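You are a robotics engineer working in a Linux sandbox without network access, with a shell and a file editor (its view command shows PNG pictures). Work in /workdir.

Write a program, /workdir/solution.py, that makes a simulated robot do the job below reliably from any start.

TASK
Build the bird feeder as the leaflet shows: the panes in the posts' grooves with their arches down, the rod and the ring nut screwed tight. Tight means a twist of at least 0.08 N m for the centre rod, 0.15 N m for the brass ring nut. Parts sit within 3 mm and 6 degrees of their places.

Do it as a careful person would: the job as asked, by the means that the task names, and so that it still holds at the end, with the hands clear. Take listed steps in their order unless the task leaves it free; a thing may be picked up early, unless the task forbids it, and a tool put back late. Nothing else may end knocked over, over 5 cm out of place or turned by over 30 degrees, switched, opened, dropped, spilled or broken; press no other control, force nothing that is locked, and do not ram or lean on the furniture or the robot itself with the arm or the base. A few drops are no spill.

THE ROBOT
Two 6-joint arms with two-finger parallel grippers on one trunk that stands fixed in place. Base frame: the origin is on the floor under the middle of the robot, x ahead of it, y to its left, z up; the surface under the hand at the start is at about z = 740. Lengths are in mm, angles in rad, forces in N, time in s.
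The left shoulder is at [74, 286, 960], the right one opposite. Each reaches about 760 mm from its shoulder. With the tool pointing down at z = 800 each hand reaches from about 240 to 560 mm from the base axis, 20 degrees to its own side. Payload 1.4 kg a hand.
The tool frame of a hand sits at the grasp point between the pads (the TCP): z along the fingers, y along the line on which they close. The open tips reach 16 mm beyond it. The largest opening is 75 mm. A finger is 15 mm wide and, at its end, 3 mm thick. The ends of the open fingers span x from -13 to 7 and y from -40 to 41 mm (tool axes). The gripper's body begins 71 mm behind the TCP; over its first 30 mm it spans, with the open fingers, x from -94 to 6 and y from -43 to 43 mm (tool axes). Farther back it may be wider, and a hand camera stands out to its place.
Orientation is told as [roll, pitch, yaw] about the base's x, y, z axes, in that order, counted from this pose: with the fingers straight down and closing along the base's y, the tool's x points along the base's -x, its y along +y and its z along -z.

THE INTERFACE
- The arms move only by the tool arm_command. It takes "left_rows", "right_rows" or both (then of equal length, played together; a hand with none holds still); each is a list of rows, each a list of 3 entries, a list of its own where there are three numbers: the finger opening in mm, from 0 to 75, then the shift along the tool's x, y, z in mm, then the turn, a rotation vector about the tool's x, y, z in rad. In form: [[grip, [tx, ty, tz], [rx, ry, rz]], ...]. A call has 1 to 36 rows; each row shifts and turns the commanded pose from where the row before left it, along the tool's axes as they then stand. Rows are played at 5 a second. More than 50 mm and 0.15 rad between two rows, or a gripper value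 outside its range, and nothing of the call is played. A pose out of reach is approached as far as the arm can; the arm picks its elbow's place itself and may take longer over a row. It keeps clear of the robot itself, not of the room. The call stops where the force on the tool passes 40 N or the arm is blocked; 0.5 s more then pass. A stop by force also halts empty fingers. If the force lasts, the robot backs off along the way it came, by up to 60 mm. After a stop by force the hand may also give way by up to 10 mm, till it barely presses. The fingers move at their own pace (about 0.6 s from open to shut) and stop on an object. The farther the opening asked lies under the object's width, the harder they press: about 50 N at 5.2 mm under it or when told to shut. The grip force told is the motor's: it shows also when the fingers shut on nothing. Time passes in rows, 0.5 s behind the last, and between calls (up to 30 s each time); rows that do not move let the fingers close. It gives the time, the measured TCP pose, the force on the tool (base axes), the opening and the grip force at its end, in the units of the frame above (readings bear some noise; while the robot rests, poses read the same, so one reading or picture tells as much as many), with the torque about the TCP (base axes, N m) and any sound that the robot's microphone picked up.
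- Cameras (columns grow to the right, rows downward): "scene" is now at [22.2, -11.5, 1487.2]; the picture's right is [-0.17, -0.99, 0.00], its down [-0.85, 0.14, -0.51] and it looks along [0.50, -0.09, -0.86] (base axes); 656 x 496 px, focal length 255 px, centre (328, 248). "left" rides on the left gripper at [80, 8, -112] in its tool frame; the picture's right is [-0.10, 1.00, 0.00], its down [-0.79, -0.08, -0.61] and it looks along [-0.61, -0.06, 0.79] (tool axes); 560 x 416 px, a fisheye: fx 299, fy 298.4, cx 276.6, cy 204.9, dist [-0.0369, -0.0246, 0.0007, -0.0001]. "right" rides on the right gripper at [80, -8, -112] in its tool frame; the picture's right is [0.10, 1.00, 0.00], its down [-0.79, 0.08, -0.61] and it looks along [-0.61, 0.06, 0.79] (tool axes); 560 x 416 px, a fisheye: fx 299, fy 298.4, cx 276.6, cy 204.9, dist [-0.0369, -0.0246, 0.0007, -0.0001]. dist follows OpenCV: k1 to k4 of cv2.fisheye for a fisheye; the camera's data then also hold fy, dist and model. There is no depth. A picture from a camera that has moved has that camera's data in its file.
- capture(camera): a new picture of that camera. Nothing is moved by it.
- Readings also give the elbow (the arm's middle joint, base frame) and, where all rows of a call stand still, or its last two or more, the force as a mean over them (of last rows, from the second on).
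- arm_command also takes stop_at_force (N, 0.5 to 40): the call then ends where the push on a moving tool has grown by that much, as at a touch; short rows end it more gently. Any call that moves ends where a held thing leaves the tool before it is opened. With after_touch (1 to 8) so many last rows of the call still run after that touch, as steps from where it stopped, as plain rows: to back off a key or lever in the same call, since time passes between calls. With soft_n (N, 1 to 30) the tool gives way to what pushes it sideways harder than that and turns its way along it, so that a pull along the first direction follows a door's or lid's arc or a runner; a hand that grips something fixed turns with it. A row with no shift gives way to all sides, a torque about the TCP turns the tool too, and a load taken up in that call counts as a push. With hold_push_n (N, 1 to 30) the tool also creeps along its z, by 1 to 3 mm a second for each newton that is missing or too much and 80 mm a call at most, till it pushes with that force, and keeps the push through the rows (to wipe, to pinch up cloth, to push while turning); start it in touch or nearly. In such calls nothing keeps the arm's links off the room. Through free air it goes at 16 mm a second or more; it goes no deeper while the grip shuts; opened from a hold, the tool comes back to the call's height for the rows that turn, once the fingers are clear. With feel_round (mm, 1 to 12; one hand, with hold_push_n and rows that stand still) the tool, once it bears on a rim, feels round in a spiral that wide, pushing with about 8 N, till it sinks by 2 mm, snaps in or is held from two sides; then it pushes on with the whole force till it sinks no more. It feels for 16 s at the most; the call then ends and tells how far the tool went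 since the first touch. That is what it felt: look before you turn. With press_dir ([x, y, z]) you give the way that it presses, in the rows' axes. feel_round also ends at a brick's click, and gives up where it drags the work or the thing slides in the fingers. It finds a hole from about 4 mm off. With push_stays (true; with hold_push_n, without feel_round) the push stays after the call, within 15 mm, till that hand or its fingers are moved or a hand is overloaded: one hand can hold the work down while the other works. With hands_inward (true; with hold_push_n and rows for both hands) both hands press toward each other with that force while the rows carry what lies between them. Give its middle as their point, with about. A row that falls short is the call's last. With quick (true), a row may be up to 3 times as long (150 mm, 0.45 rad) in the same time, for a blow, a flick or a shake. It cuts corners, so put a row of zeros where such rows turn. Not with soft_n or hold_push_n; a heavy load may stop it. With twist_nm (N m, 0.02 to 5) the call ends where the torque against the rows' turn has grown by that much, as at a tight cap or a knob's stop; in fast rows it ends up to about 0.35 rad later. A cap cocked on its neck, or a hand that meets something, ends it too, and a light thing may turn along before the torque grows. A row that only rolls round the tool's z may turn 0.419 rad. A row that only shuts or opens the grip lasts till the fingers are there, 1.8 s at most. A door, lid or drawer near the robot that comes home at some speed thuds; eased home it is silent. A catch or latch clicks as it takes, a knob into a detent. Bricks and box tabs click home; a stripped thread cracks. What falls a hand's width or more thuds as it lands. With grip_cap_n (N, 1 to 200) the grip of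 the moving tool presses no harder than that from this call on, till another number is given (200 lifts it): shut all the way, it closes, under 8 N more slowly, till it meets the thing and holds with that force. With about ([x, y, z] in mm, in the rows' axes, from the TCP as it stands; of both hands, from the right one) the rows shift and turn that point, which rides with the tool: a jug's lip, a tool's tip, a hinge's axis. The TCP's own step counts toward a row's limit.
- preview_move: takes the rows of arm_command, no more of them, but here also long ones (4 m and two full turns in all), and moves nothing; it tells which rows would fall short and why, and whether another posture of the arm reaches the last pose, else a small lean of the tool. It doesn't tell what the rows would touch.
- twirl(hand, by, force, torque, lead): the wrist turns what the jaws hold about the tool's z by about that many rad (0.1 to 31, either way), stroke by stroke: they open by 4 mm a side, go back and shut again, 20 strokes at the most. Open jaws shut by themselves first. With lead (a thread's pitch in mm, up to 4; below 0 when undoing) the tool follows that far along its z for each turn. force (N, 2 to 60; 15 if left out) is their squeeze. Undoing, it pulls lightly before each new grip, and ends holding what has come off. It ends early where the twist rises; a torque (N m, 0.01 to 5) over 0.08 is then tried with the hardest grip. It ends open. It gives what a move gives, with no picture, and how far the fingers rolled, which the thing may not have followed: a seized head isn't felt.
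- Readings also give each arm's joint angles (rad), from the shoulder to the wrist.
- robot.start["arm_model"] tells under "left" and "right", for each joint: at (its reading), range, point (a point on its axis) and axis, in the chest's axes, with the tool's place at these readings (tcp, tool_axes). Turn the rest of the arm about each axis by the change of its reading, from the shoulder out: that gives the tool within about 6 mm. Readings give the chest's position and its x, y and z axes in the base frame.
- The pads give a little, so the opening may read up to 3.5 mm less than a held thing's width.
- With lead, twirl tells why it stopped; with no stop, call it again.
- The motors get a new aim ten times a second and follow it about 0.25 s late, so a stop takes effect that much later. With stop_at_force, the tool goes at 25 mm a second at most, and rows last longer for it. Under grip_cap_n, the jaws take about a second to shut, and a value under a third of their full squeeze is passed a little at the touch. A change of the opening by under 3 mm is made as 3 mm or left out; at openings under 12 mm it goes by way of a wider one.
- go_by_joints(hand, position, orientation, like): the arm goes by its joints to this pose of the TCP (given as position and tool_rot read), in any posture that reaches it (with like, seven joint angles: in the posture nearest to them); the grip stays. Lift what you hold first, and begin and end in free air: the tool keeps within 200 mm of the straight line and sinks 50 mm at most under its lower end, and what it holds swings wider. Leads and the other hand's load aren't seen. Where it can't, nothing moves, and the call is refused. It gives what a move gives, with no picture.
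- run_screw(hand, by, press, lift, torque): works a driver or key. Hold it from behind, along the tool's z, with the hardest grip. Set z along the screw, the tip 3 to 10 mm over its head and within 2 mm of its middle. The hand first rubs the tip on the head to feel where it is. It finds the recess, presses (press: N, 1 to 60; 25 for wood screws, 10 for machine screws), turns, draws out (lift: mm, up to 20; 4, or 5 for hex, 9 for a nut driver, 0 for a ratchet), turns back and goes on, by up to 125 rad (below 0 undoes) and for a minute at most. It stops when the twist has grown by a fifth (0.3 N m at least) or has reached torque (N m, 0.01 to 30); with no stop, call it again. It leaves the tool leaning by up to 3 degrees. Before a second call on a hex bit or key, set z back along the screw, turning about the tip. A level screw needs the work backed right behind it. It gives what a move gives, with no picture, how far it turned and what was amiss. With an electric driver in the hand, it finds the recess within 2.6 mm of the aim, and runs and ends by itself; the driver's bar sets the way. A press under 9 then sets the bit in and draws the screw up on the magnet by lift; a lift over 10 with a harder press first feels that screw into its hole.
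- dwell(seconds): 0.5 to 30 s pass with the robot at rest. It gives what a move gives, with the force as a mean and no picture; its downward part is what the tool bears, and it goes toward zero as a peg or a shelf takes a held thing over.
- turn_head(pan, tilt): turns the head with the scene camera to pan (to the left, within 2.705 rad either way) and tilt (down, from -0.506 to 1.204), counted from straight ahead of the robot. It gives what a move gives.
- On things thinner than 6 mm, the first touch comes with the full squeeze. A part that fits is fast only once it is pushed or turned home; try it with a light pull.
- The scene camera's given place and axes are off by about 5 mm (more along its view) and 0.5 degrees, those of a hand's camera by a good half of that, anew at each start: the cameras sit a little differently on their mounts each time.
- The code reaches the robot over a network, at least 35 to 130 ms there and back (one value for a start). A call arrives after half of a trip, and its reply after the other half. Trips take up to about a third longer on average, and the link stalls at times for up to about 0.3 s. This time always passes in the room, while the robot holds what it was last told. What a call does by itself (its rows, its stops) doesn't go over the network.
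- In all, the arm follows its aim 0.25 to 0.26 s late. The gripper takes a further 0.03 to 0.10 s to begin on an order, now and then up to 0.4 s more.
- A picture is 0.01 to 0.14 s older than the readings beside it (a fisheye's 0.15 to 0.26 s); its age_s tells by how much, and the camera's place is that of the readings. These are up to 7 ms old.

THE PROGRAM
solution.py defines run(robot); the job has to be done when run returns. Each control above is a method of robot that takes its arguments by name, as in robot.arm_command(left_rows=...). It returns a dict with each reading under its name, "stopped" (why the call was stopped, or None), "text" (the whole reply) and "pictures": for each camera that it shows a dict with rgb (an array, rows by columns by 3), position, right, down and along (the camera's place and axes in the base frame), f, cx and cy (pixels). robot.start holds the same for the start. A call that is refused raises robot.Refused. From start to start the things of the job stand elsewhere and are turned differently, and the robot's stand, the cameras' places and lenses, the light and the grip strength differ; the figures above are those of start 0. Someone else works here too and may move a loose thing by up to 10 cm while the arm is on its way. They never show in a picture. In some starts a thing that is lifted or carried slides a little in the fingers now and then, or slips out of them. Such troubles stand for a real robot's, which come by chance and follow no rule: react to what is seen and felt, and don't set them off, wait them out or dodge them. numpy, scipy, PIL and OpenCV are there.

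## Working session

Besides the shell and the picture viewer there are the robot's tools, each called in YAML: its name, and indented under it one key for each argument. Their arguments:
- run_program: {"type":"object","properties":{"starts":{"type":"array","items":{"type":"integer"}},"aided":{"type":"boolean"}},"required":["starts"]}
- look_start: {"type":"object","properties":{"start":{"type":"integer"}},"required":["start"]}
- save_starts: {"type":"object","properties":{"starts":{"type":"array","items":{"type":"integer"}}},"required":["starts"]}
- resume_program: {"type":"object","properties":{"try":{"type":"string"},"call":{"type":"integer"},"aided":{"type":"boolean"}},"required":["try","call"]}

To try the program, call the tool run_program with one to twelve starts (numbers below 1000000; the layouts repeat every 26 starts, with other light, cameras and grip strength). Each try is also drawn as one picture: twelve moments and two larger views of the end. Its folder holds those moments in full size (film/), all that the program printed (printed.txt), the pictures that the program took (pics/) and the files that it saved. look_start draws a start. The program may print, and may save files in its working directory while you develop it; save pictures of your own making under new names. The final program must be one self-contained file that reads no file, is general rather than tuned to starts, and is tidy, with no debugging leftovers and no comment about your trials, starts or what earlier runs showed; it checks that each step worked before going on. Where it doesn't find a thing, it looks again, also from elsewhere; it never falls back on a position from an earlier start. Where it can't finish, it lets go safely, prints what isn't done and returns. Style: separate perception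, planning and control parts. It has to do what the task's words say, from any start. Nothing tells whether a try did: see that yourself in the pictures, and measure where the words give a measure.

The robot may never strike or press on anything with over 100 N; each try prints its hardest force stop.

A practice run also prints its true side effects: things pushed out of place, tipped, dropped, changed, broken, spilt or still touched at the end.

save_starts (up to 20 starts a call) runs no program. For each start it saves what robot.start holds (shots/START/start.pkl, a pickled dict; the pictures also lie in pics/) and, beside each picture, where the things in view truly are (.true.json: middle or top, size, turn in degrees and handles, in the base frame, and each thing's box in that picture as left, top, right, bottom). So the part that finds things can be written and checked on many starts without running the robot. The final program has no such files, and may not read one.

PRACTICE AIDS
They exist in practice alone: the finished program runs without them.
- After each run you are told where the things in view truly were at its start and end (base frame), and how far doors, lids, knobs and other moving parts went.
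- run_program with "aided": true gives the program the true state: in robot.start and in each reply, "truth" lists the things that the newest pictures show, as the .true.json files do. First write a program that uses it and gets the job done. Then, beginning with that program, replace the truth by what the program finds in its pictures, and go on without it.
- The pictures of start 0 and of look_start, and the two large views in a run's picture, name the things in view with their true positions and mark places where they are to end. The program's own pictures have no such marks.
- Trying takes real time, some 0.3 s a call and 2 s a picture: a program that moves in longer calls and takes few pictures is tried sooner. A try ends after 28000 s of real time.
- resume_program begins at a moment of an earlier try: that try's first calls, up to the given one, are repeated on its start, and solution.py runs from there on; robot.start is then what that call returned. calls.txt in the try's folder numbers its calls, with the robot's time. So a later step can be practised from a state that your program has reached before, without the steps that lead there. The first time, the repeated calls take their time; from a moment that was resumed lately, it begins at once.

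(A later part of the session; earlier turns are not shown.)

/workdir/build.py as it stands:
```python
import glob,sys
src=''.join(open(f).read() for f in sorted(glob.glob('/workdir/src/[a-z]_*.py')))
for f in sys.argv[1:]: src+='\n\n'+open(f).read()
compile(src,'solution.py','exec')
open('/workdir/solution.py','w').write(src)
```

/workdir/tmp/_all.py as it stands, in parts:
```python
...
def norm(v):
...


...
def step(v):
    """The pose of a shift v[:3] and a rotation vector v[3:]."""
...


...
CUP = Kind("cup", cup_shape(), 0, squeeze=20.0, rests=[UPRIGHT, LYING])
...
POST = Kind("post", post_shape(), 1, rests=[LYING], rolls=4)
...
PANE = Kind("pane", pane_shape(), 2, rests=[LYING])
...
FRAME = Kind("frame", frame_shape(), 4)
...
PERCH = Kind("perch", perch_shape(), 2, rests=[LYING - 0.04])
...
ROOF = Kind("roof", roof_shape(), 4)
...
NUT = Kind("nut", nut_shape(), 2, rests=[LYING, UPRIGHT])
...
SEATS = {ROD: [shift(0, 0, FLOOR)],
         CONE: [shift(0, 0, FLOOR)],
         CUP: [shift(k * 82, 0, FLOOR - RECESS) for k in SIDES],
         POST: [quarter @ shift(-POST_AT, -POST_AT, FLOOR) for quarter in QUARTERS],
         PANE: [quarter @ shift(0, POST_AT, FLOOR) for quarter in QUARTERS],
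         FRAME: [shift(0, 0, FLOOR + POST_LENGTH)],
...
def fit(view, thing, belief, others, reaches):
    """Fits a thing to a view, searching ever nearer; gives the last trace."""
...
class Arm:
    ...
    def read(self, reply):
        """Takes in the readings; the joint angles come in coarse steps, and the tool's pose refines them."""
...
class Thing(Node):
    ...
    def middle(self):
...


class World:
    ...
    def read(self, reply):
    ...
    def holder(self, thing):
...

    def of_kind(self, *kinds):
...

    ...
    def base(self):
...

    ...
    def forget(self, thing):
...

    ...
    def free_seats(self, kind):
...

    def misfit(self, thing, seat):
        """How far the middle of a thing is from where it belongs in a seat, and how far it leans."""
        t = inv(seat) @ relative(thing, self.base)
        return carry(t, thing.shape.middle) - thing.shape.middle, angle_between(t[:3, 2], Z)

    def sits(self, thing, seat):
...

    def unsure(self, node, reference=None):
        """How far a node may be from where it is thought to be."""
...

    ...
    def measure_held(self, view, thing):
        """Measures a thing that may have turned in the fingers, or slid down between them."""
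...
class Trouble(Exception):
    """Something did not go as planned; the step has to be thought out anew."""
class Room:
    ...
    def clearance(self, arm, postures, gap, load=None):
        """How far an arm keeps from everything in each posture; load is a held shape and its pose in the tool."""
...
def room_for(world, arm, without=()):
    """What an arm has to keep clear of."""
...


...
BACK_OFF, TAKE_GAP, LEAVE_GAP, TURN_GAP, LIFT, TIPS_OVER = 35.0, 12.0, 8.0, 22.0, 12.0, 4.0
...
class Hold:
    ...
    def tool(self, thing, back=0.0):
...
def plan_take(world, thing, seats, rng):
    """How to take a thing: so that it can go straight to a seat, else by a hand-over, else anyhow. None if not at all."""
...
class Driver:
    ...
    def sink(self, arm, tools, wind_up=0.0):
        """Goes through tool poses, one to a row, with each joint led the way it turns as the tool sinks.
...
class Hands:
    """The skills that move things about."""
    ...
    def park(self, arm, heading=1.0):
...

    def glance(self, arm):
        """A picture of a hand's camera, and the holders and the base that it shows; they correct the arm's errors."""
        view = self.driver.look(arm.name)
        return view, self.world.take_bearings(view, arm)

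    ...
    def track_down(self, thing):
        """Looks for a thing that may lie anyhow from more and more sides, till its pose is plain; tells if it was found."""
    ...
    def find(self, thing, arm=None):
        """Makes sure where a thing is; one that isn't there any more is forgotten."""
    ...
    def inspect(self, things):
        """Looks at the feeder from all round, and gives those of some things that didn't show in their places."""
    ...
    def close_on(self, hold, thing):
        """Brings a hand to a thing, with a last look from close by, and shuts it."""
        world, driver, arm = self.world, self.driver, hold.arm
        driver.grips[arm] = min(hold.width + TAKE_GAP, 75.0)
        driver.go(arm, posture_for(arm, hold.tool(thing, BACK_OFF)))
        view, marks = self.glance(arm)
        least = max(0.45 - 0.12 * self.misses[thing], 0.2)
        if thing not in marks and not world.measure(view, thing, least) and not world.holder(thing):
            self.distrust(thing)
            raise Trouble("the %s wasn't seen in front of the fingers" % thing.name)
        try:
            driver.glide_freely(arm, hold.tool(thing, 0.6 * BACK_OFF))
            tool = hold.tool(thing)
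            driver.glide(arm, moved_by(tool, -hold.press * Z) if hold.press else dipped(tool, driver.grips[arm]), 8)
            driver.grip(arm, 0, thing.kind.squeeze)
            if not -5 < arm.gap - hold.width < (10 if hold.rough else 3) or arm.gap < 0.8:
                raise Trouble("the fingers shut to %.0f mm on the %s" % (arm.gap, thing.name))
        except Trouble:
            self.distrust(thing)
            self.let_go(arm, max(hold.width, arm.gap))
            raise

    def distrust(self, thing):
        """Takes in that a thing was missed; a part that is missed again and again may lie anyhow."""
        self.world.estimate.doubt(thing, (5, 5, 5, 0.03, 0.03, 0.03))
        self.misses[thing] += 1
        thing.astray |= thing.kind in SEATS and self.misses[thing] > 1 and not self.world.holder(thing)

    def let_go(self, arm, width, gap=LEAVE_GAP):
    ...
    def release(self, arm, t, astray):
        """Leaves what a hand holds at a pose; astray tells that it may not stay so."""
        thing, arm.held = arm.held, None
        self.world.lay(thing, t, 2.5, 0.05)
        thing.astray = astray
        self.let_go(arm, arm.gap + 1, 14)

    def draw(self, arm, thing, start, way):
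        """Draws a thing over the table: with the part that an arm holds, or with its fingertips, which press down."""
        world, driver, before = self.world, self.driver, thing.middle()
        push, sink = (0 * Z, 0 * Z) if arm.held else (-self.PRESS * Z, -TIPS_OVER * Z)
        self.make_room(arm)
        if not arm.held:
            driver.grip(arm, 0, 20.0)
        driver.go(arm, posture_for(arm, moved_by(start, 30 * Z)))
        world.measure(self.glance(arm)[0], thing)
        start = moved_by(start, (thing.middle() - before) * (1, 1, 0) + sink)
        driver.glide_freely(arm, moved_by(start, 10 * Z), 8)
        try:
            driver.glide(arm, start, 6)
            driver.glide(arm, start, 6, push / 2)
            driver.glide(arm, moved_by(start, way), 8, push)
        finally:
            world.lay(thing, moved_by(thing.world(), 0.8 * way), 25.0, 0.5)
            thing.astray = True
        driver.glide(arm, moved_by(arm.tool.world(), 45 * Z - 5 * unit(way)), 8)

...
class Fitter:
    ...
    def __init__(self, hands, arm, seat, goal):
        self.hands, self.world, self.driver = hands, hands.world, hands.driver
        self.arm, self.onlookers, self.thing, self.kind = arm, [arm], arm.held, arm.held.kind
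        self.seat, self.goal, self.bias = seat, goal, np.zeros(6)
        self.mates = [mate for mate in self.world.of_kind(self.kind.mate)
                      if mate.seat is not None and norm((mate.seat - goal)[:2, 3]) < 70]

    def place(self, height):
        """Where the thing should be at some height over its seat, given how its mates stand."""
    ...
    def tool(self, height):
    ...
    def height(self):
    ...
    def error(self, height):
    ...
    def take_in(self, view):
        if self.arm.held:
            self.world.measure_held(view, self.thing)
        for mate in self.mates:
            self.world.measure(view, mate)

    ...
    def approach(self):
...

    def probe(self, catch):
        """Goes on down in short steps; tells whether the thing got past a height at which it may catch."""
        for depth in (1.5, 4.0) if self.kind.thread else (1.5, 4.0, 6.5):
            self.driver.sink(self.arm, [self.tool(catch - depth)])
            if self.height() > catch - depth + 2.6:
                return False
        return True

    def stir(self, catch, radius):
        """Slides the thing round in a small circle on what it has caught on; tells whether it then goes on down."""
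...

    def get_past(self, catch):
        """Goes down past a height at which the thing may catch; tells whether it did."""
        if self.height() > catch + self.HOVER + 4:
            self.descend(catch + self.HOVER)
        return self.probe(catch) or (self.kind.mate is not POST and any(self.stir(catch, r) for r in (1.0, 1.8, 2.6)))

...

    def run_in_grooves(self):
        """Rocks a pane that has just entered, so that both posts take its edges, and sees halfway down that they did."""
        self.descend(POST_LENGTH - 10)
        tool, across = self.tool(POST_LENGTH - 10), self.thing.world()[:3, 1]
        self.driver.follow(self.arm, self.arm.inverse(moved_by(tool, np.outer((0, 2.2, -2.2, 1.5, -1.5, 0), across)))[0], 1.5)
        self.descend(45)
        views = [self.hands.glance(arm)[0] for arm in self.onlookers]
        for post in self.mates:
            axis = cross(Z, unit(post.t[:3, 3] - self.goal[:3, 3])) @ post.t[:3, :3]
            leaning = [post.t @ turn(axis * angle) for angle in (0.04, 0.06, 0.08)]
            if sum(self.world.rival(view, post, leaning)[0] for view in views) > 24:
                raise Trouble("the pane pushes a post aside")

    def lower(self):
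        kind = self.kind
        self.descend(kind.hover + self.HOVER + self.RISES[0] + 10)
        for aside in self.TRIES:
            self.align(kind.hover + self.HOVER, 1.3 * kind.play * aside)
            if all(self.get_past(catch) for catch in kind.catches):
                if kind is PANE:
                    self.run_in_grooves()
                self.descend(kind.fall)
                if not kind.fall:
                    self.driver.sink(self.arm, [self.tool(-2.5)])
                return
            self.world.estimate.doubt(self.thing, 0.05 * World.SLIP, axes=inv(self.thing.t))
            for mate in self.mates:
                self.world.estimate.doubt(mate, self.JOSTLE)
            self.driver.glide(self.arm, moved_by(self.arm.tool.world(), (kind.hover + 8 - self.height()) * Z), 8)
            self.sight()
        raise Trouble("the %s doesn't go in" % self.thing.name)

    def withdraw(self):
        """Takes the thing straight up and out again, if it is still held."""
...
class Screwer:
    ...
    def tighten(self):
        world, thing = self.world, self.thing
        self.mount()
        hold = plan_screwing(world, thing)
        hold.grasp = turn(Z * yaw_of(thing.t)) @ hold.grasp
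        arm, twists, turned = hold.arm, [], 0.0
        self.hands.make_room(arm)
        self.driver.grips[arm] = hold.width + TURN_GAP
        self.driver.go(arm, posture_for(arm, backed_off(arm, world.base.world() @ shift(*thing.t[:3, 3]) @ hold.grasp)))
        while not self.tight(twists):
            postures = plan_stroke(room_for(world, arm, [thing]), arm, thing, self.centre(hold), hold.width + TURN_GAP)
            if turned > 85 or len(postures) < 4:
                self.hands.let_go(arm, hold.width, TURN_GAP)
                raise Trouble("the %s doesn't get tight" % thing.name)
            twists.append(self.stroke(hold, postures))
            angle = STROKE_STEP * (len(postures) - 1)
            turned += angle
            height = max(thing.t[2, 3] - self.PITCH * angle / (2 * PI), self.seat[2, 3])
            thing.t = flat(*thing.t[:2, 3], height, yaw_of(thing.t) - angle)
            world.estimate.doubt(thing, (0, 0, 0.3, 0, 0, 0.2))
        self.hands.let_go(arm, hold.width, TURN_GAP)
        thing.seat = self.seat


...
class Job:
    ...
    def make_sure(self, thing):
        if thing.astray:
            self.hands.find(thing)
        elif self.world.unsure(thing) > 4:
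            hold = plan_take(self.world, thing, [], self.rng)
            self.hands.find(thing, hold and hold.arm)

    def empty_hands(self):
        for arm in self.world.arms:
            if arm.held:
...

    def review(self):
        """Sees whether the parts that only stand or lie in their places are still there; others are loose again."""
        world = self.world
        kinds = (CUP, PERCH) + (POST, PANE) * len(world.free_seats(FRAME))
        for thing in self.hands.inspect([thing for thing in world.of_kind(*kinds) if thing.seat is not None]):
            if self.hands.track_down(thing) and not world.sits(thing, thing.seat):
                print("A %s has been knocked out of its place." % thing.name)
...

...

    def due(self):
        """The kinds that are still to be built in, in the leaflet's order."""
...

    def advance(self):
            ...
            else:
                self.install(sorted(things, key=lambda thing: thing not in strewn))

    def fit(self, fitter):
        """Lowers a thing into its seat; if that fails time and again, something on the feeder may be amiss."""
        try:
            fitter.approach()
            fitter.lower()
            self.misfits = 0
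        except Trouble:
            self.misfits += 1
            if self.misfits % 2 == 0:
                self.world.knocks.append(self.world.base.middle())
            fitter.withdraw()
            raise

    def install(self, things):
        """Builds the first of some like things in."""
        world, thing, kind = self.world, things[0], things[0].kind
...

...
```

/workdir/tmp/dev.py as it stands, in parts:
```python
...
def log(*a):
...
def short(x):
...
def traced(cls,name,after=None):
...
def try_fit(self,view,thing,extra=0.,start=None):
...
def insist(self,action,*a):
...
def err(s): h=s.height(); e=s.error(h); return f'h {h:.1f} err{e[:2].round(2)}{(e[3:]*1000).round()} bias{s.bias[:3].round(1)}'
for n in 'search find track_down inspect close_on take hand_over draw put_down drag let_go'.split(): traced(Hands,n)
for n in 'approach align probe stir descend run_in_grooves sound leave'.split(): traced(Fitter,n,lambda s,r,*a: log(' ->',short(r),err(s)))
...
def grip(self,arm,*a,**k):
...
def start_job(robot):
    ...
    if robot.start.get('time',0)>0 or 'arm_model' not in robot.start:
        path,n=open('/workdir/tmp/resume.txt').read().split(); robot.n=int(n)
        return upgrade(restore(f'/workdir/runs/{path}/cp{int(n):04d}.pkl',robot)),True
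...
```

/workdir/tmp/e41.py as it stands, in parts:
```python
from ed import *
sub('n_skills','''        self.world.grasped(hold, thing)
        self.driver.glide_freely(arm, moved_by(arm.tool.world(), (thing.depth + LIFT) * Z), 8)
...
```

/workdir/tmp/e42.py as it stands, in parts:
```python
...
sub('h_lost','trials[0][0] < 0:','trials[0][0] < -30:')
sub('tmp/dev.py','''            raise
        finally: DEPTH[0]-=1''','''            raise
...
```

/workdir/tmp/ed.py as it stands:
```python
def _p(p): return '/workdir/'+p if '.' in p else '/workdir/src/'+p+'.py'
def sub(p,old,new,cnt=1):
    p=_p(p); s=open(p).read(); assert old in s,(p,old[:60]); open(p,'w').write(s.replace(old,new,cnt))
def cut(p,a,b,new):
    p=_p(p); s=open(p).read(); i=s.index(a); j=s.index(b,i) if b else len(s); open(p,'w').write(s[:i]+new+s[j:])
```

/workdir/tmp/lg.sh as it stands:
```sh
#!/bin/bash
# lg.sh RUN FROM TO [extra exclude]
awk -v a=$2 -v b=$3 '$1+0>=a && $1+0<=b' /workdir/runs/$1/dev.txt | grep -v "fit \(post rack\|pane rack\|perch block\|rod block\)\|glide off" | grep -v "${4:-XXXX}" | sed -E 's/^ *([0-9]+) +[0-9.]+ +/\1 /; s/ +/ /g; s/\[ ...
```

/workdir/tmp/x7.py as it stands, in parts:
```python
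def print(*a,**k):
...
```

```bash
cd /workdir; cp -r src tmp/src_032; cd tmp; cat > e33.py <<'EOF'
from ed import *
# C: the opening is changed only in the clear
sub('n_skills','''    def glance(self, arm):''','''    def ready(self, arm, opening):
        """Sets the opening that an empty hand is to go on with, away from anything that its fingers might catch."""
        if room_for(self.world, arm).clearance(arm, np.tile(arm.q, (6, 1)), np.linspace(arm.gap, opening, 6)).min() < 8:
            self.park(arm)
        self.driver.grips[arm] = min(opening, 75.0)

    def glance(self, arm):''')
sub('n_skills','''        driver.grips[arm] = min(hold.width + TAKE_GAP, 75.0)
''','''        self.ready(arm, hold.width + TAKE_GAP)
''')
sub('n_skills','''        if not arm.held:
            driver.grip(arm, 0, 20.0)
''','''        if not arm.held:
            self.ready(arm, 0)
            driver.grip(arm, 0, 20.0)
''')
sub('o_fit','''        self.driver.grips[arm] = hold.width + TURN_GAP
''','''        self.hands.ready(arm, hold.width + TURN_GAP)
''')
# D
cut('o_fit','    def get_past(self, catch):','    def run_in_grooves','''    def work_in(self, catch):
        """Stirs the thing in ever wider circles, unless that would upset the posts; tells whether it went on down."""
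        return self.kind.mate is not POST and any(self.stir(catch, radius) for radius in (1.0, 1.8, 2.6))

    def get_past(self, catch):
        """Goes down past a height at which the thing may catch; tells whether it did."""
        if self.height() > catch + self.HOVER + 4:
            self.descend(catch + self.HOVER)
        return self.probe(catch) or self.work_in(catch)

    def descend(self, height):
        """Goes down the line to a height, minding how far the thing is off it and how far the arm lags."""
        while self.height() > height + 1:
            before = self.height()
            goal = max(height, before - 30)
            self.driver.sink(self.arm, [self.tool(h) for h in np.linspace(before, goal, int((before - goal) / 6) + 2)[1:]])
            lag, moved = self.height() - goal, before - self.height() > 0.7
            if lag > (9 if moved else 4) and not self.work_in(self.height()):
                raise Trouble("the %s sticks on its way down" % self.thing.name)
            self.bias[:3] -= np.r_[np.clip(0.6 * self.error(goal)[:2], -1, 1), np.clip(self.height() - goal - 2, 0, 3)]
            if goal == height and lag < (2.5 if moved else 4):
                return

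''')
# A
sub('o_fit','''        self.seat, self.goal, self.bias = seat, goal, np.zeros(6)
''','''        self.seat, self.goal, self.bias, self.shown = seat, goal, np.zeros(6), 0.0
''')
sub('o_fit','''            self.world.measure_held(view, self.thing)
        for mate''','''            self.world.measure_held(view, self.thing)
            self.shown = max(self.shown, self.world.try_fit(view, self.thing).share)
        for mate''')
sub('o_fit','''    def probe(self, catch):''','''    def check_hold(self):
        """Makes sure that the thing has shown plainly in some view; else it isn't held as it is thought to be."""
        if self.shown < (0.45 if self.kind in (CUP, NUT) else 0.6) - 0.08 * self.hands.misses[self.thing]:
            self.hands.distrust(self.thing)
            self.thing.astray = True
            raise Trouble("the %s doesn't show as it is thought to be held" % self.thing.name)

    def probe(self, catch):''')
sub('o_fit','''            if all(self.get_past(catch) for catch in kind.catches):''','''            self.check_hold()
            if all(self.get_past(catch) for catch in kind.catches):''')
sub('n_skills','''        thing.astray |= thing.kind in SEATS and self.misses[thing] > 1 and not self.world.holder(thing)
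''','''        often = self.misses[thing] % 3 == 0 if self.world.holder(thing) else self.misses[thing] > 1
        thing.astray |= often and thing.kind in SEATS
''')
sub('n_skills','''        thing.astray = astray
''','''        thing.astray |= astray
''')
# E
sub('p_job','''        if thing.astray:
            self.hands.find(thing)
        elif self.world.unsure(thing) > 4:
            hold = plan_take(self.world, thing, [], self.rng)
            self.hands.find(thing, hold and hold.arm)
''','''        if thing.astray:
            return self.hands.find(thing)
        if self.world.unsure(thing) > 4:
            hold = plan_take(self.world, thing, [], self.rng)
            self.hands.find(thing, hold and hold.arm)
        if thing.kind is NUT:  # From one side, its two ends look alike.
            self.hands.track_down(thing)
''')
# B
cut('p_job','    def review(self):','    def due(self):','''    def suspect(self):
        """Has the feeder looked over before the next step."""
        self.world.knocks.append(self.world.base.middle())

    def review(self):
        """Sees whether the parts that only stand or lie in their places are still there; others are loose again."""
        world, due = self.world, self.due()
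        kinds = (CUP, PERCH) + (POST, PANE) * (FRAME in due) + (FRAME,) * (ROOF in due)
        for thing in self.hands.inspect([thing for thing in world.of_kind(*kinds) if thing.seat is not None]):
            found = self.hands.track_down(thing)
            if thing.seat is not None and not (found and world.sits(thing, thing.seat)):
                print("A %s has been knocked out of its place." % thing.name)
                world.unseat(thing)
            if not found:
                world.forget(thing)
        if FRAME in self.due() and FRAME not in due:
            self.review()

    def settle(self):
        """Finds what has gone astray. What fell into a seat may stay there; what fell near the feeder may have hit it."""
        world = self.world
        for thing in [thing for thing in world.things if thing.astray]:
            if world.holder(thing):
                self.empty_hands()
            self.hands.find(thing)
            if not thing.kind.thread:
                thing.seat = next((seat for seat in world.free_seats(thing.kind) if world.sits(thing, seat)), None)
        if any(norm((knock - world.base.middle())[:2]) < 220 for knock in world.knocks):
            self.review()
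        world.knocks.clear()

''')
sub('p_job','''                self.install(sorted(things, key=lambda thing: thing not in strewn))
''','''                self.install(sorted(things, key=lambda thing: thing not in strewn))
                if kind in (PANE, PERCH) and kind not in self.due():
                    self.suspect()
''')
cut('p_job','    def fit(self, fitter):','    def install','''    def fit(self, fitter):
        """Lowers a thing into its seat. If that fails, the feeder or the hold on the thing may be amiss."""
        try:
            fitter.approach()
            fitter.lower()
            self.misfits = 0
        except Trouble:
            self.misfits += 1
            fitter.thing.astray |= self.misfits % 3 == 0
            if self.misfits % 2 == 0 or fitter.kind in (PANE, FRAME, ROOF):
                self.suspect()
            fitter.withdraw()
            raise

''')
sub('f_world','''    def misfit(self, thing, seat):''','''    def unseat(self, thing):
        """Takes in that a thing is out of its seat; what it held or has to pass has to be built in anew, too."""
        seat, thing.seat = thing.seat, None
        for other in self.of_kind(*{POST: (PANE, FRAME), PANE: (FRAME,)}.get(thing.kind, ())):
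            if other.seat is not None and norm((other.seat - seat)[:2, 3]) < 70:
                other.seat = None

    def misfit(self, thing, seat):''')
EOF
python3 e33.py; cat ../src/g_find.py | sed -n 150,280p; ./lg.sh 032_start42 880 1000 | cut -c1-170 | head -90
```

```text
    return cv2.getStructuringElement(cv2.MORPH_ELLIPSE, (2 * round(radius) + 1,) * 2)


def first(pair):
    return pair[0]


def mark_bounds(world, ground):
    """Notes the table's sides, and as zones to keep out of: the neighbouring tables and the leaflet."""
    world.sides = ground.table_sides()
    boxes = [((300, world.sides[0] - VERGE, TABLE), (1200, -1500, 950)),
             ((300, world.sides[1] + 30, TABLE), (1200, 1500, 950))]
    leaflet = ground.leaflet(world.sides)
    if leaflet:
        boxes.append(((leaflet[0] - 5, leaflet[1] - 10, TABLE), (leaflet[0] + 200, leaflet[2] + 10, 1060)))
    world.zones = [Node(pose(), None, zone_shape(*box), "zone") for box in boxes]


def unexplained(world, view, middle, reach, cell, sought=None):
    """The part of the table round a point that a view shows, without what is known to be there."""
    low, high = np.maximum(middle[:2] - reach, (150, -900)), np.minimum(middle[:2] + reach, (900, 1000))
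    ground = Ground(world, view, low, high, cell)
    if world.sides is None:
        mark_bounds(world, ground)
    x, y = ground.points[..., 0], ground.points[..., 1]
    ground.seen &= (y > world.sides[0] - VERGE + 15) & (y < world.sides[1] - 8)
    for zone in world.zones[2:]:
        ground.seen &= (x < zone.shape.low[0] + 5) | (y < zone.shape.low[1])
    for thing in world.things:
        if sought is None or not thing.hangs_on(sought):
            ground.cover(thing, 6)
    return ground


def candidates(world, ground, kind):
    """Where a thing of some kind may be, by its silhouette: [(score, pose, holder or None)], the best first."""
    if kind in (POST_RACK, PANE_RACK):
        part, _, places = STOCK[kind]
        found = [(score, t, None) for score, t in ground.locate(joined_shape(part.shape, places), [(pose(), PI)])]
    else:
        found = [(score, t, None) for score, t in ground.locate(kind.shape, kind.rests)]
    if kind is PERCH:
        for block, slot in itertools.product(world.of_kind(PERCH_BLOCK), PERCH_SLOTS):
            found.append((ground.match(ground.mask("green"), kind.shape, block.world() @ slot, 8)[0] + 0.1, slot, block))

    def refutals(t, holder):
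        middle = carry(Node(t, holder).world(), kind.shape.middle)
        return sum(other is kind and norm(middle - where) < 25 for other, where in world.refuted)

    found = [(score - 0.25 * refutals(t, holder), t, holder) for score, t, holder in found]
    return sorted((each for each in found if each[0] > 0.3), key=first, reverse=True)


def niches(world, thing, reach):
    """The free places near a thing, in holders or on the base, that are made for its kind: [(pose, holder)]."""
    places = [(seat, world.base) for seat in SEATS.get(thing.kind, ()) if world.of_kind(BASE)]
    places += [(t, holder) for holder in world.of_kind(*STOCK) if STOCK[holder.kind][0] is thing.kind
               for t in STOCK[holder.kind][2]]
    taken = [other.world()[:3, 3] for other in world.of_kind(thing.kind) if other is not thing]
    return [(t, holder) for t, holder in places for at in [(holder.world() @ t)[:3, 3]]
            if norm((at - thing.middle())[:2]) < reach and all(norm(at - other) > 15 for other in taken)]


def put(world, thing, t, holder, spread):
    """Takes a thing to be at a candidate's place."""
    if holder:
        world.stand(thing, holder, t, STOCK[holder.kind][1] if holder.kind in STOCK else thing.kind.entry)
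    else:
        world.lay(thing, t, spread, 0.01 + 4 / max(thing.shape.radius, 20))


WANTED = {POST_RACK: 1, PANE_RACK: 1, BASE: 1, PERCH_BLOCK: 1, FRAME: 1, ROD_BLOCK: 1, ROOF: 1, CONE: 1, PERCH: 4,
          CUP: 2, WASHER: 1, NUT: 1, ROD: 1, POST: 4, PANE: 4}


def missing(world):
    """The kinds of which too few are known; what comes in a holder counts only once that is known."""
    awaited = [STOCK[holder][0] for holder in STOCK if not world.of_kind(holder)]
    return [kind for kind, count in WANTED.items() if len(world.of_kind(kind)) < count and kind not in awaited]


def survey(world, view, middle, reach, cell):
    """Adds the missing things that a view shows round a point."""
    ground = unexplained(world, view, middle, reach, cell)
    for kind in missing(world):
        while kind in missing(world):
            found = candidates(world, ground, kind)
            if not found:
                break
            _, t, holder = found[0]
            if kind in STOCK:
                t = flat(*t[:3, 3], wrap(yaw_of(t), 2 * PI / kind.folds))
            added = [Thing(kind, t)]
            put(world, added[0], t, holder, 4 * cell)
            added[0].astray = kind in SEATS and any(kind is other for other, _ in world.refuted)
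            if kind in STOCK:
                part, depth, places = STOCK[kind]
                for place in places:
                    added.append(Thing(part, place))
                    world.stand(added[-1], added[0], place, depth)
            world.things += added
            if kind.shape.radius > 70:
                world.measure(view, added[0])
            for thing in added:
                ground.cover(thing, 8)


def rediscover(world, view, thing):
    """Looks for a thing round where it was thought to be; tells whether it was found, and takes in where."""
    was, trials = thing.middle(), []
    ground = unexplained(world, view, was, 130 + thing.shape.radius, 1.5 + thing.shape.radius / 150, thing)
    others = [node for node in world.blinds() if not node.hangs_on(thing)]
    for score, t, holder in candidates(world, ground, thing.kind)[:4] + [(0.6, *niche) for niche in niches(world, thing, 90)]:
        t = min(t @ thing.kind.spins, key=lambda each: norm(offset(thing.t, each)[3:]))
        double = Node(t, holder, thing.shape)
        belief = Belief(double, np.diag(vec(4, 4, 4, 0.05, 0.05, 0.05) ** 2))
        share = fit(view, double, belief, others + [double], (7, 5, 3, 2)).share()
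        if share > 0.45:
            trials.append((score + share - norm(carry(double.world(), thing.shape.middle) - was) / 500, t, double))
    if not trials:
        return False
    _, t, double = max(trials, key=first)
    if thing.parent is double.parent and world.try_fit(view, thing, start=double.t).surprise < 12:
        if world.measure(view, thing, 0.45, start=double.t):
            return True
    put(world, thing, t, double.parent, 20.0)
    return world.measure(view, thing, 0.45, start=double.t)
881 fit base L n56 sh0.79/0.76 su3 d[-0.6 0.4 0.2][-1 -1 -2]
881 fit frame L n73 sh0.09/0.07 su0 d[0 0.1 0.1][-0 1 -0]
881 fit perch L n51 sh0.77/0.80 su3 d[0.2 0.5 -0.4][-0 -8 -7]
881 fit perch L n51 sh0.77/0.80 su3 d[0.2 0.5 -0.4][-0 -8 -7]
882 fit base R n76 sh0.67/0.65 su1 d[0 -0.2 -0 ][1 0 1]
882 fit frame R n68 sh0.31/0.37 su2 d[-0 0 0.3][-0 1 -0]
882 fit perch R n49 sh0.80/0.85 su3 d[-0.1 -0.4 0.5][-1 1 2]
882 fit perch R n49 sh0.80/0.85 su3 d[-0.1 -0.4 0.5][-1 1 2]
886 fit base L n52 sh0.81/0.82 su0 d[0.2 0 0.1][-0 -0 1]
886 fit frame L n73 sh0.11/0.09 su0 d[0 0 0][-0 0 -0]
886 fit perch L n51 sh0.77/0.78 su1 d[0.1 0.1 -0.1][-1 -1 -3]
886 fit perch L n51 sh0.77/0.78 su1 d[0.1 0.1 -0.1][-1 -1 -3]
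887 fit base R n75 sh0.70/0.68 su1 d[0.1 -0.1 -0 ][1 0 1]
887 fit frame R n70 sh0.33/0.37 su1 d[-0.1 0.1 0.2][0 1 -0]
887 fit perch R n48 sh0.85/0.88 su1 d[-0.1 -0.1 0.2][-1 1 2]
887 fit perch R n48 sh0.85/0.88 su1 d[-0.1 -0.1 0.2][-1 1 2]
887 -> None h 13.3 err[0.35 0.88][4 0 -2] bias[0.1 -0.4 -0.6]
887 probe 11.00
889 -> False h 10.2 err[0.36 1.05][4 0 -2] bias[0.1 -0.4 -0.6]
889 stir 11.00 1.00
892 -> True h 4.1 err[-0.33 -1.15][-5 -1 3] bias[0.1 -0.4 -0.6]
892 descend 0.00
893 -> None h 0.1 err[-0.1 -0.35][-3 -0 4] bias[0.2 -0.2 -0.6]
894 leave
894 let_go left 11.60
895 grip (19.60) left tcp[338.9 200.5 804.5] gap19.6 F 0.1 M -0.06 0.02 spring 0.04
897 fit base R n72 sh0.65/0.65 su1 d[0 -0.2 -0 ][1 0 3]
897 fit+ base R n72 sh0.65/0.65 su0 d[0.1 -0.2 -0.1][1 -0 5]
897 fit frame R n65 sh0.31/0.37 su3 d[-0 0.2 0.3][-0 1 -0]
897 fit perch R n53 sh0.80/0.80 su1 d[-0.6 0.2 -0.3][-1 -2 3]
898 fit base L n62 sh0.84/0.85 su2 d[0.6 -0.6 0.1][-3 -1 -1]
898 fit frame L n75 sh0.22/0.16 su1 d[0.1 0 0 ][1 2 -0]
898 fit perch L n83 sh0.87/0.87 su1 d[0.2 0.4 0.2][-4 -2 -4]
898 -> None h -0.1 err[-0.16 0.54][-4 -4 -1] bias[0.2 -0.2 -0.6]
898 CHECKPOINT perch
898 advance
898 install (roof)
898 bring roof ([0 0 137])
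898 take left[-2 -5 59]z[0.22 0.52 -0.83] roof
899 close_on left[-2 -5 59]z[0.22 0.52 -0.83] roof
901 fit roof L n133 sh0.93/0.91 su19 d[-1.4 -0.9 -0.1][9 -4 10]
904 grip (0,200.00) left tcp[411.3 537.3 806.8] gap25.3 F 49.8 M -0.02 0.0 spring 0.0
907 fit roof L n115 sh0.88/0.86 su1 d[-0.4 -0.2 0 ][5 -3 -3]
907 fit roof L n115 sh0.88/0.86 su1 d[-0.4 -0.2 0 ][5 -3 -3]
907 approach
909 fit roof L n113 sh0.85/0.82 su1 d[-0.1 -0 0.1][-1 -1 -0]
909 fit roof L n113 sh0.85/0.82 su1 d[-0.1 -0 0.1][-1 -1 -0]
911 fit base R n52 sh0.76/0.78 su2 d[0.1 1.5 -0.6][2 0 1]
911 fit frame R n216 sh0.25/0.22 su1 d[0.1 -0.1 0.3][0 1 -1]
911 fit roof R n90 sh0.81/0.81 su1 d[-0.4 -0.9 0.3][-1 3 3]
911 fit roof R n90 sh0.81/0.81 su1 d[-0.4 -0.9 0.3][-1 3 3]
911 fit rod R n64 sh0.83/0.65 su0 d[0.1 0.1 -0 ][-0 0 1]
911 -> None h 101.4 err[-5.67 -6.01][-9 42 -1] bias[0 0 0]
911 descend 99.50
912 -> None h 98.3 err[-0.24 -0.18][-2 4 2] bias[0.1 0.1 0 ]
912 align 84.50 [0 0]
915 fit roof L n116 sh0.91/0.90 su9 d[0.1 -0.7 0.2][2 -2 -7]
915 fit roof L n116 sh0.91/0.90 su9 d[0.1 -0.7 0.2][2 -2 -7]
916 fit base R n52 sh0.69/0.73 su0 d[-0.1 -0 0 ][0 0 0]
916 fit frame R n216 sh0.22/0.19 su2 d[0.1 -0.1 0.3][0 0 -1]
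916 fit roof R n98 sh0.86/0.86 su1 d[-0 0.1 0.2][-1 -1 0]
916 fit roof R n98 sh0.86/0.86 su1 d[-0 0.1 0.2][-1 -1 0]
916 fit rod R n52 sh0.81/0.71 su0 d[-0 -0.1 -0 ][-0 0 0]
916 -> None h 86.1 err[-0.1 -0.44][1 -4 -7] bias[-0.1 -1 1.6]
916 descend 59.50
917 -> None h 59.1 err[-0.18 0.57][-4 0 1] bias[0 -1.3 1.6]
917 probe 57.00
920 -> True h 49.5 err[0.48 0.02][-3 1 0] bias[0 -1.3 1.6]
920 descend 10.50
922 TROUBLE the roof sticks on its way down
923 SAY Trying again: the roof sticks on its way down
923 advance
923 install (roof)
923 bring roof ([0 0 137])
923 approach
926 fit roof L n116 sh0.94/0.93 su1 d[0.1 -0.1 0 ][1 -1 -1]
926 fit roof L n116 sh0.94/0.93 su1 d[0.1 -0.1 0 ][1 -1 -1]
928 fit base R n46 sh0.60/0.63 su1 d[-0.6 -0 -0.3][0 1 -2]
928 fit+ base R n45 sh0.69/0.72 su4 d[-3.7 4.3 -0.2][0 1 -48]
928 fit frame R n198 sh0.31/0.27 su16 d[-0.2 -0.2 1.8][-2 -4 0]
928 fit roof R n73 sh0.84/0.82 su0 d[-0.4 -0.7 0 ][2 1 -1]
928 fit roof R n73 sh0.84/0.82 su0 d[-0.4 -0.7 0 ][2 1 -1]
928 fit rod R n77 sh0.82/0.75 su1 d[-0.1 0 -0.3][-1 0 -0]
928 -> None h 109.6 err[-3.35 -3.11][-10 10 -4] bias[0 0 0]
928 descend 99.50
929 -> None h 100.4 err[-0.06 0.15][2 -2 1] bias[0 -0.1 0 ]
929 align 84.50 [0 0]
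931 fit roof L n116 sh0.92/0.89 su1 d[0.2 0.2 -0.2][-1 -0 -0]
931 fit roof L n116 sh0.92/0.89 su1 d[0.2 0.2 -0.2][-1 -0 -0]
932 fit base R n44 sh0.60/0.63 su0 d[-0 -0.1 0 ][0 -0 -1]
```

```bash
cd /workdir/tmp; python3 - <<'EOF'
from ed import *
sub('tmp/dev.py','''path,n=open('/workdir/tmp/resume.txt').read().split(); robot.n=int(n)''','''path,n=[l.split() for l in open('/workdir/tmp/resume.txt') if l.split()[0].split('start')[1]==os.getcwd().split('start')[1].split('_')[0]][0]; robot.n=int(n)''')
sub('tmp/dev.py',"for n in 'search find track_down inspect close_on","for n in 'search find track_down close_on")
open('/workdir/tmp/dev.py','a').write('''
traced(Hands,'inspect',lambda s,r,*a: log(' INSPECT ->',short(r)))
traced(Fitter,'check_hold',lambda s,r,*a: log(' SHOWN',s.thing.name,round(s.shown,2)))
_park=Hands.park
def park(self,arm,*a):
    if sys._getframe(1).f_code.co_name=='ready': log('READY parks',arm.name)
    return _park(self,arm,*a)
Hands.park=park
''')
EOF
cat > x12.py <<'EOF'
def print(*a,**k):
    import builtins
    if 'file' in k: return builtins.print(*a,**k)
    s=' '.join(map(str,a)); log('SAY',s); builtins.print(s[:90])
def script(job,resumed):
    job.suspect()
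    while job.due(): job.insist(job.advance)
EOF
ls ../runs/032_start4[023]/cp* | tr '\n' ' '; grep -h CHECKP ../runs/032_start43/dev.txt | tr '\n' ' '; grep -h CHECKP ../runs/032_start40/dev.txt | tr '\n' ' '; head -3 ../runs/032_start42/calls.txt; sed -n 897,901p ../runs/032_start42/calls.txt | cut -c1-100
printf '032_start42 898\n032_start40 599\n032_start43 588\n' > resume.txt; cd ..; python3 build.py tmp/rec.py tmp/dev.py tmp/x12.py; cd tmp; OMP_NUM_THREADS=1 timeout 500 python3 kin.py 3 2>&1 | tail -5; cd ..; python3 build.py tmp/rec.py tmp/dev.py tmp/x12.py
```

```text
../runs/032_start40/cp0042.pkl ../runs/032_start40/cp0079.pkl ../runs/032_start40/cp0175.pkl ../runs/032_start40/cp0207.pkl ../runs/032_start40/cp0231.pkl ../runs/032_start40/cp0257.pkl ../runs/032_start40/cp0290.pkl ../runs/032_start40/cp0316.pkl ../runs/032_start40/cp0351.pkl ../runs/032_start40/cp0377.pkl ../runs/032_start40/cp0422.pkl ../runs/032_start40/cp0475.pkl ../runs/032_start40/cp0512.pkl ../runs/032_start40/cp0599.pkl ../runs/032_start40/cp0630.pkl ../runs/032_start40/cp0668.pkl ../runs/032_start40/cp0715.pkl ../runs/032_start40/cp0810.pkl ../runs/032_start40/cp0847.pkl ../runs/032_start40/cp0879.pkl ../runs/032_start40/cp0907.pkl ../runs/032_start40/cp1010.pkl ../runs/032_start42/cp0021.pkl ../runs/032_start42/cp0050.pkl ../runs/032_start42/cp0147.pkl ../runs/032_start42/cp0179.pkl ../runs/032_start42/cp0205.pkl ../runs/032_start42/cp0239.pkl ../runs/032_start42/cp0264.pkl ../runs/032_start42/cp0313.pkl ../runs/032_start42/cp0354.pkl ../runs/032_start42/cp0390.pkl ../runs/032_start42/cp0424.pkl ../runs/032_start42/cp0457.pkl ../runs/032_start42/cp0504.pkl ../runs/032_start42/cp0559.pkl ../runs/032_start42/cp0591.pkl ../runs/032_start42/cp0626.pkl ../runs/032_start42/cp0696.pkl ../runs/032_start42/cp0853.pkl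 ../runs/032_start42/cp0898.pkl ../runs/032_start42/cp1078.pkl ../runs/032_start43/cp0021.pkl ../runs/032_start43/cp0038.pkl ../runs/032_start43/cp0153.pkl ../runs/032_start43/cp0186.pkl ../runs/032_start43/cp0214.pkl ../runs/032_start43/cp0303.pkl ../runs/032_start43/cp0335.pkl ../runs/032_start43/cp0365.pkl ../runs/032_start43/cp0392.pkl ../runs/032_start43/cp0419.pkl ../runs/032_start43/cp0479.pkl ../runs/032_start43/cp0512.pkl ../runs/032_start43/cp0548.pkl ../runs/032_start43/cp0588.pkl ../runs/032_start43/cp0621.pkl ../runs/032_start43/cp0654.pkl ../runs/032_start43/cp0715.pkl ../runs/032_start43/cp0760.pkl ../runs/032_start43/cp0799.pkl ../runs/032_start43/cp0830.pkl ../runs/032_start43/cp0860.pkl ../runs/032_start43/cp0937.pkl   21   55.9  CHECKPOINT step   38   87.2  CHECKPOINT step  153  369.8  CHECKPOINT rod  186  424.6  CHECKPOINT cone  214  471.9  CHECKPOINT cup  303  634.8  CHECKPOINT cup  335  689.5  CHECKPOINT post  365  750.0  CHECKPOINT post  392  797.5  CHECKPOINT post  419  843.3  CHECKPOINT post  479  951.6  CHECKPOINT pane  512 1002.1  CHECKPOINT pane  548 1061.3  CHECKPOINT pane  588 1131.6  CHECKPOINT pane  621 1196.8  CHECKPOINT frame  654 1258.1  CHECKPOINT perch  715 1382.7  CHECKPOINT perch  760 1472.9  CHECKPOINT perch  799 1555.5  CHECKPOINT perch  830 1601.7  CHECKPOINT roof  860 1652.0  CHECKPOINT washer  937 1810.1  CHECKPOINT failed   42  112.8  CHECKPOINT step   79  177.8  CHECKPOINT step  175  418.3  CHECKPOINT rod  207  471.6  CHECKPOINT cone  231  516.0  CHECKPOINT cup  257  557.1  CHECKPOINT cup  290  609.2  CHECKPOINT post  316  649.2  CHECKPOINT post  351  705.8  CHECKPOINT post  377  747.8  CHECKPOINT post  422  827.3  CHECKPOINT pane  475  928.6  CHECKPOINT pane  512  988.2  CHECKPOINT pane  599 1123.9  CHECKPOINT pane  630 1173.8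  CHECKPOINT frame  668 1250.6  CHECKPOINT perch  715 1332.7  CHECKPOINT perch  810 1536.3  CHECKPOINT perch  847 1609.9  CHECKPOINT perch  879 1653.3  CHECKPOINT roof  907 1698.9  CHECKPOINT washer 1010 1965.1  CHECKPOINT nut 1 3.9 s arm_command
2 7.7 s arm_command
3 8.8 s turn_head
897 1759.0 s capture
898 1759.3 s capture
899 1765.1 s arm_command
900 1769.3 s arm_command
901 1769.3 s capture
  File "/workdir/tmp/_all.py", line 1282, in try_fit
    before = self.estimate.spread(thing, view.node) + np.diag(self.SLACK ** 2) + extra
                                         ^^^^^^^^^
AttributeError: 'V' object has no attribute 'node'
3 CRASH   framLv cupLv drag site[322.  -0.  -0.] rodR | sim 84 cpu 1
```

```bash
cd /workdir/tmp; grep -n "World\.\|Hands\.\|Fitter\." kin.py | cut -c1-200
```

```text
26:World.rival=lambda s,v,t,p:(0,t.t)
27:World.measure=measure; World.measure_held=measure; World.unsure=lambda s,n,r=None: math.sqrt(s.estimate.covariance[s.estimate.slots[n],s.estimate.slots[n]][0,0])
28:World.take_bearings=lambda s,v,a: [t for t in s.of_kind(BASE) if measure(s,v,t)]
30:_co=Hands.close_on
32:Hands.close_on=close_on
37:Hands.search=lambda s,k: True
40:Hands.track_down=td
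48:_lo=Fitter.lower
52:Fitter.lower=lower
```

resume_program:
  try: "032_start42"
  call: 898

```text
start 42: the program ran to its end; ended at 3301 s after 723 calls; force stops 0; side effects: none; picture: runs/033_start42/film.png
truly, at the start (base frame, mm): feeder base middle [415.0, 93.0, 759.0], turned 99.0 degrees; seed cone middle [563.0, -501.0, 759.0], turned -2.0 degrees; grooved post middle [416.0, -216.0, 806.0], turned 90.0 degrees; feeder pane middle [414.0, -314.0, 793.0], turned -90.0 degrees; green perch middle [627.0, -402.0, 745.0], turned 10.0 degrees; grooved post middle [462.0, -216.0, 806.0], turned 90.0 degrees; feeder pane middle [454.0, -314.0, 793.0], turned -90.0 degrees; green perch middle [281.0, -266.0, 745.0], turned -150.0 degrees; grooved post middle [508.0, -216.0, 806.0], turned 90.0 degrees; feeder pane middle [494.0, -314.0, 793.0], turned -90.0 degrees; green perch middle [237.0, -16.0, 745.0], turned -75.0 degrees; grooved post middle [554.0, -216.0, 806.0], turned 90.0 degrees; feeder pane middle [534.0, -314.0, 793.0], turned -90.0 degrees; green perch middle [618.0, -33.0, 745.0], turned 77.0 degrees; top frame middle [399.0, 350.0, 746.0], turned 147.0 degrees; blue water cup middle [554.0, 322.0, 757.0], turned 132.0 degrees
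truly, at the end (base frame, mm): feeder base middle [337.0, 78.0, 759.0], turned 89.0 degrees; green perch middle [339.0, 191.0, 786.0], turned 179.0 degrees; grooved post middle [291.0, 34.0, 815.0], turned 89.0 degrees; green perch middle [335.0, -35.0, 786.0], turned 179.0 degrees; grooved post middle [293.0, 124.0, 815.0], turned -2.0 degrees; feeder pane middle [291.0, 80.0, 814.0], turned 89.0 degrees; green perch middle [255.0, 80.0, 786.0], turned -90.0 degrees; blue water cup middle [336.0, -3.0, 770.0], turned 45.0 degrees; feeder roof middle [337.0, 78.0, 901.0], turned -91.0 degrees; copper washer middle [337.0, 78.0, 936.0], turned 152.0 degrees; brass ring nut middle [337.0, 78.0, 963.0], turned -45.0 degrees; blue plug middle [438.0, -768.0, 749.0], turned 90.0 degrees
A frame has been knocked out of its place.
A post has been knocked out of its place.
A post has been knocked out of its place.
Trying again: the post wasn't seen in front of the fingers
Trying again: the post wasn't seen in front of the fingers
Trying again: the pane wasn't seen in front of the fingers
Trying again: the pane wasn't seen in front of the fingers
Trying again: the post wasn't seen in front of the fingers
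Trying again: the fingers shut to 0 mm on the post
Trying again: the left arm stopped: stopped in row 7 (left hand): the held thing left the 
calls 1621 sim 3301 wait 3630 cpu 161
```

```bash
cd /workdir/tmp; grep -v " fit\|glide off\| grip \|->\|probe\|descend\|align\|stroke" ../runs/033_start42/dev.txt | cut -c1-150 | head -120
```

```text
 898    0.0  advance
 898    0.0   review
 898    0.0    inspect (frame,perch,perch,perch,perch,cup,cup)
 910 1787.0    track_down frame
 915 1800.0      LIKELY frame 2 shots share 0.89 merit 230 lead 285 [331.  79. 876.] [-0.   -0.1   0.99]
 921 1812.3      LIKELY frame 5 shots share 0.85 merit 493 lead 493 [331.  79. 876.] [-0.1  -0.    0.99]
 921 1812.3    SAY A frame has been knocked out of its place.
 921 1812.3    track_down cup
 925 1823.3      LIKELY cup 2 shots share 0.75 merit 98 lead 70 [339. 161. 770.] [-0.04 -0.04  1.  ]
 931 1837.5      LIKELY cup 5 shots share 0.82 merit 231 lead 174 [340. 161. 771.] [0.01 0.01 1.  ]
 931 1837.5    review
 931 1837.5     inspect (post,post,post,post,pane,pane,pane,pane,perch,perch,perch,perch,cup,cup)
 944 1863.3     track_down post
 949 1876.4       LIKELY post 2 shots share 0.71 merit 53 lead 13 [289.  34. 814.] [0.05 0.03 1.  ]
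 955 1892.9       LIKELY post 5 shots share 0.75 merit 164 lead 7 [286.  39. 802.] [ 0.06 -0.01  1.  ]
 961 1912.7       LIKELY post 8 shots share 0.70 merit 212 lead 4 [289.  36. 807.] [ 0.08 -0.   -1.  ]
 961 1912.7     SAY A post has been knocked out of its place.
 961 1912.7     track_down post
 965 1927.7       LIKELY post 2 shots share 0.66 merit 71 lead 8 [290. 126. 814.] [-0.03  0.06  1.  ]
 971 1940.7       LIKELY post 5 shots share 0.73 merit 181 lead 2 [292. 126. 808.] [ 0.07  0.   -1.  ]
 977 1958.9       LIKELY post 8 shots share 0.76 merit 359 lead 18 [292. 126. 816.] [0.   0.06 1.  ]
 977 1958.9     SAY A post has been knocked out of its place.
 977 1958.9     track_down cup
 982 1979.7       LIKELY cup 2 shots share 0.75 merit 84 lead 104 [337.  -1. 771.] [ 0.02 -0.02  1.  ]
 988 1992.4       LIKELY cup 5 shots share 0.78 merit 236 lead 183 [337.  -2. 771.] [-0.03  0.02  1.  ]
 988 1992.4   take right[ 7. 44. 20.]z[-0.68  0.   -0.73] frame
 988 1992.4    close_on right[ 7. 44. 20.]z[-0.68  0.   -0.73] frame
 997 2008.6   put_down right [ 295.5 -181.2  740. ]
 999 2017.5    let_go right 28.00 14
1001 2019.8  CHECKPOINT roof
1001 2019.8  advance
1001 2019.8   take right[ 10.  -0. 100.]z[-0.68  0.   -0.73] pane
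1001 2019.8    close_on right[ 10.  -0. 100.]z[-0.68  0.   -0.73] pane
1009 2034.3   put_down right [ 236.9 -363.7  754.6]
1011 2042.4    let_go right 3.00 14
1013 2044.7  CHECKPOINT post
1013 2044.7  advance
1013 2044.7   find pane
1013 2044.7    track_down pane
1017 2051.9      LIKELY pane 2 shots share 0.78 merit 136 lead 72 [ 277. -332.  743.] [ 0.02 -1.   -0.02]
1023 2063.6      LIKELY pane 5 shots share 0.59 merit 136 lead 109 [ 277. -333.  743.] [0.02 1.   0.  ]
1023 2063.6   take left[ 10.  -0. 100.]z[-0.68  0.   -0.73] pane
1024 2069.8    close_on left[ 10.  -0. 100.]z[-0.68  0.   -0.73] pane
1032 2082.1   put_down left [273.1 605.7 748.3]
1034 2091.4    let_go left 3.00 14
1036 2093.7  CHECKPOINT post
1036 2093.7  advance
1036 2093.7   find pane
1036 2093.7    track_down pane
1040 2100.6      LIKELY pane 2 shots share 0.74 merit 102 lead 64 [197. 608. 745.] [-0.01  1.    0.01]
1046 2112.1      LIKELY pane 5 shots share 0.82 merit 344 lead 167 [196. 608. 746.] [-0.    1.    0.01]
1046 2112.1   take left[-4.  0. 59.]z[ 0.39  0.   -0.92] post
1046 2112.1    close_on left[-4.  0. 59.]z[ 0.39  0.   -0.92] post
1048 2120.1     TROUBLE the post wasn't seen in front of the fingers
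1048 2120.1  SAY Trying again: the post wasn't seen in front of the fingers
1048 2120.1  advance
1048 2120.1   find post left
1054 2135.2   take left[ 2.  0. 87.]z[ 0.2   0.   -0.98] post
1054 2135.2    close_on left[ 2.  0. 87.]z[ 0.2   0.   -0.98] post
1056 2141.1     TROUBLE the post wasn't seen in front of the fingers
1056 2141.1  SAY Trying again: the post wasn't seen in front of the fingers
1056 2141.1  advance
1056 2141.1   find post
1056 2141.1    track_down post
1060 2147.7      LIKELY post 2 shots share 0.71 merit 78 lead 0 [281. 124. 813.] [ 0.24  0.01 -0.97]
1066 2159.4      LIKELY post 5 shots share 0.84 merit 262 lead 27 [280. 126. 815.] [ 0.25 -0.01 -0.97]
1066 2159.4   take right[ 10.  -0. 100.]z[-0.68  0.   -0.73] pane
1067 2167.1    close_on right[ 10.  -0. 100.]z[-0.68  0.   -0.73] pane
1069 2172.9     TROUBLE the pane wasn't seen in front of the fingers
1069 2172.9  SAY Trying again: the pane wasn't seen in front of the fingers
1069 2172.9  advance
1069 2172.9   find pane right
1075 2189.8   take right[  6.  -0. 100.]z[-0.68  0.   -0.73] pane
1075 2189.8    close_on right[  6.  -0. 100.]z[-0.68  0.   -0.73] pane
1077 2193.8     TROUBLE the pane wasn't seen in front of the fingers
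1077 2193.8  SAY Trying again: the pane wasn't seen in front of the fingers
1077 2193.8  advance
1077 2193.8   find pane
1078 2199.6    track_down pane
1082 2206.5      LIKELY pane 2 shots share 0.66 merit 79 lead 38 [280.  84. 812.] [-0.03 -0.27  0.96]
1088 2220.2      LIKELY pane 5 shots share 0.80 merit 231 lead 148 [280.  81. 813.] [0.01 0.27 0.96]
1088 2220.2   take left[  1.   0. 100.]z[-0.  0. -1.] pane
1088 2220.2    close_on left[  1.   0. 100.]z[-0.  0. -1.] pane
1096 2233.3   put_down left [271.  268.3 741.5]
1099 2246.9    let_go left 3.00 14
1101 2249.2  CHECKPOINT post
1101 2249.2  advance
1101 2249.2   find pane
1101 2249.2    track_down pane
1105 2257.3      LIKELY pane 2 shots share 0.75 merit 134 lead 69 [280. 321. 743.] [0.01 1.   0.01]
1111 2271.0      LIKELY pane 5 shots share 0.73 merit 301 lead 160 [280. 322. 743.] [0.02 1.   0.01]
1111 2271.0   install (post,post)
1111 2271.0    bring post ([45. 45. 25.])
1111 2271.0     take right[ 0.  3. 15.]z[ 0.   -0.78  0.62] post
1112 2280.3      close_on right[ 0.  3. 15.]z[ 0.   -0.78  0.62] post
1114 2285.6       TROUBLE the post wasn't seen in front of the fingers
1114 2285.6  SAY Trying again: the post wasn't seen in front of the fingers
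1114 2285.6  advance
1114 2285.6   install (post,post)
1114 2285.6    bring post ([45. 45. 25.])
1114 2285.6     find post left
1121 2308.8      track_down post
1125 2315.4        LIKELY post 2 shots share 0.86 merit 119 lead 6 [276. 178. 786.] [ 0.97 -0.09  0.25]
1131 2331.2        LIKELY post 5 shots share 0.84 merit 349 lead 9 [277. 179. 786.] [ 0.97  0.03 -0.24]
1137 2345.7        LIKELY post 8 shots share 0.87 merit 629 lead 25 [277. 179. 786.] [ 0.97 -0.04 -0.24]
1137 2345.7     take left[13.  0. -1.]z[-0.83  0.    0.56] post
1137 2345.7      close_on left[13.  0. -1.]z[-0.83  0.    0.56] post
1144 2360.1     hand_over left [ 0.59  0.69  1.66 -0.21  0.48 -1.39] right[ 0.  1. 87.]z[ 0.    0.39 -0.92]
1145 2366.7      close_on right[ 0.  1. 87.]z[ 0.    0.39 -0.92] post
1150 2374.6      let_go left 16.10
1153 2376.9    approach
1168 2409.7    check_hold
1168 2409.7     SHOWN post 0.76
1173 2414.8    leave
1173 2414.8     let_go right 16.30
1177 2417.1  CHECKPOINT post
1177 2417.1  advance
1177 2417.1   install (post)
1177 2417.1    bring post ([-45.  45.  25.])
1177 2417.1     take right[-3.  0. 13.]z[0.3  0.   0.96] post
```

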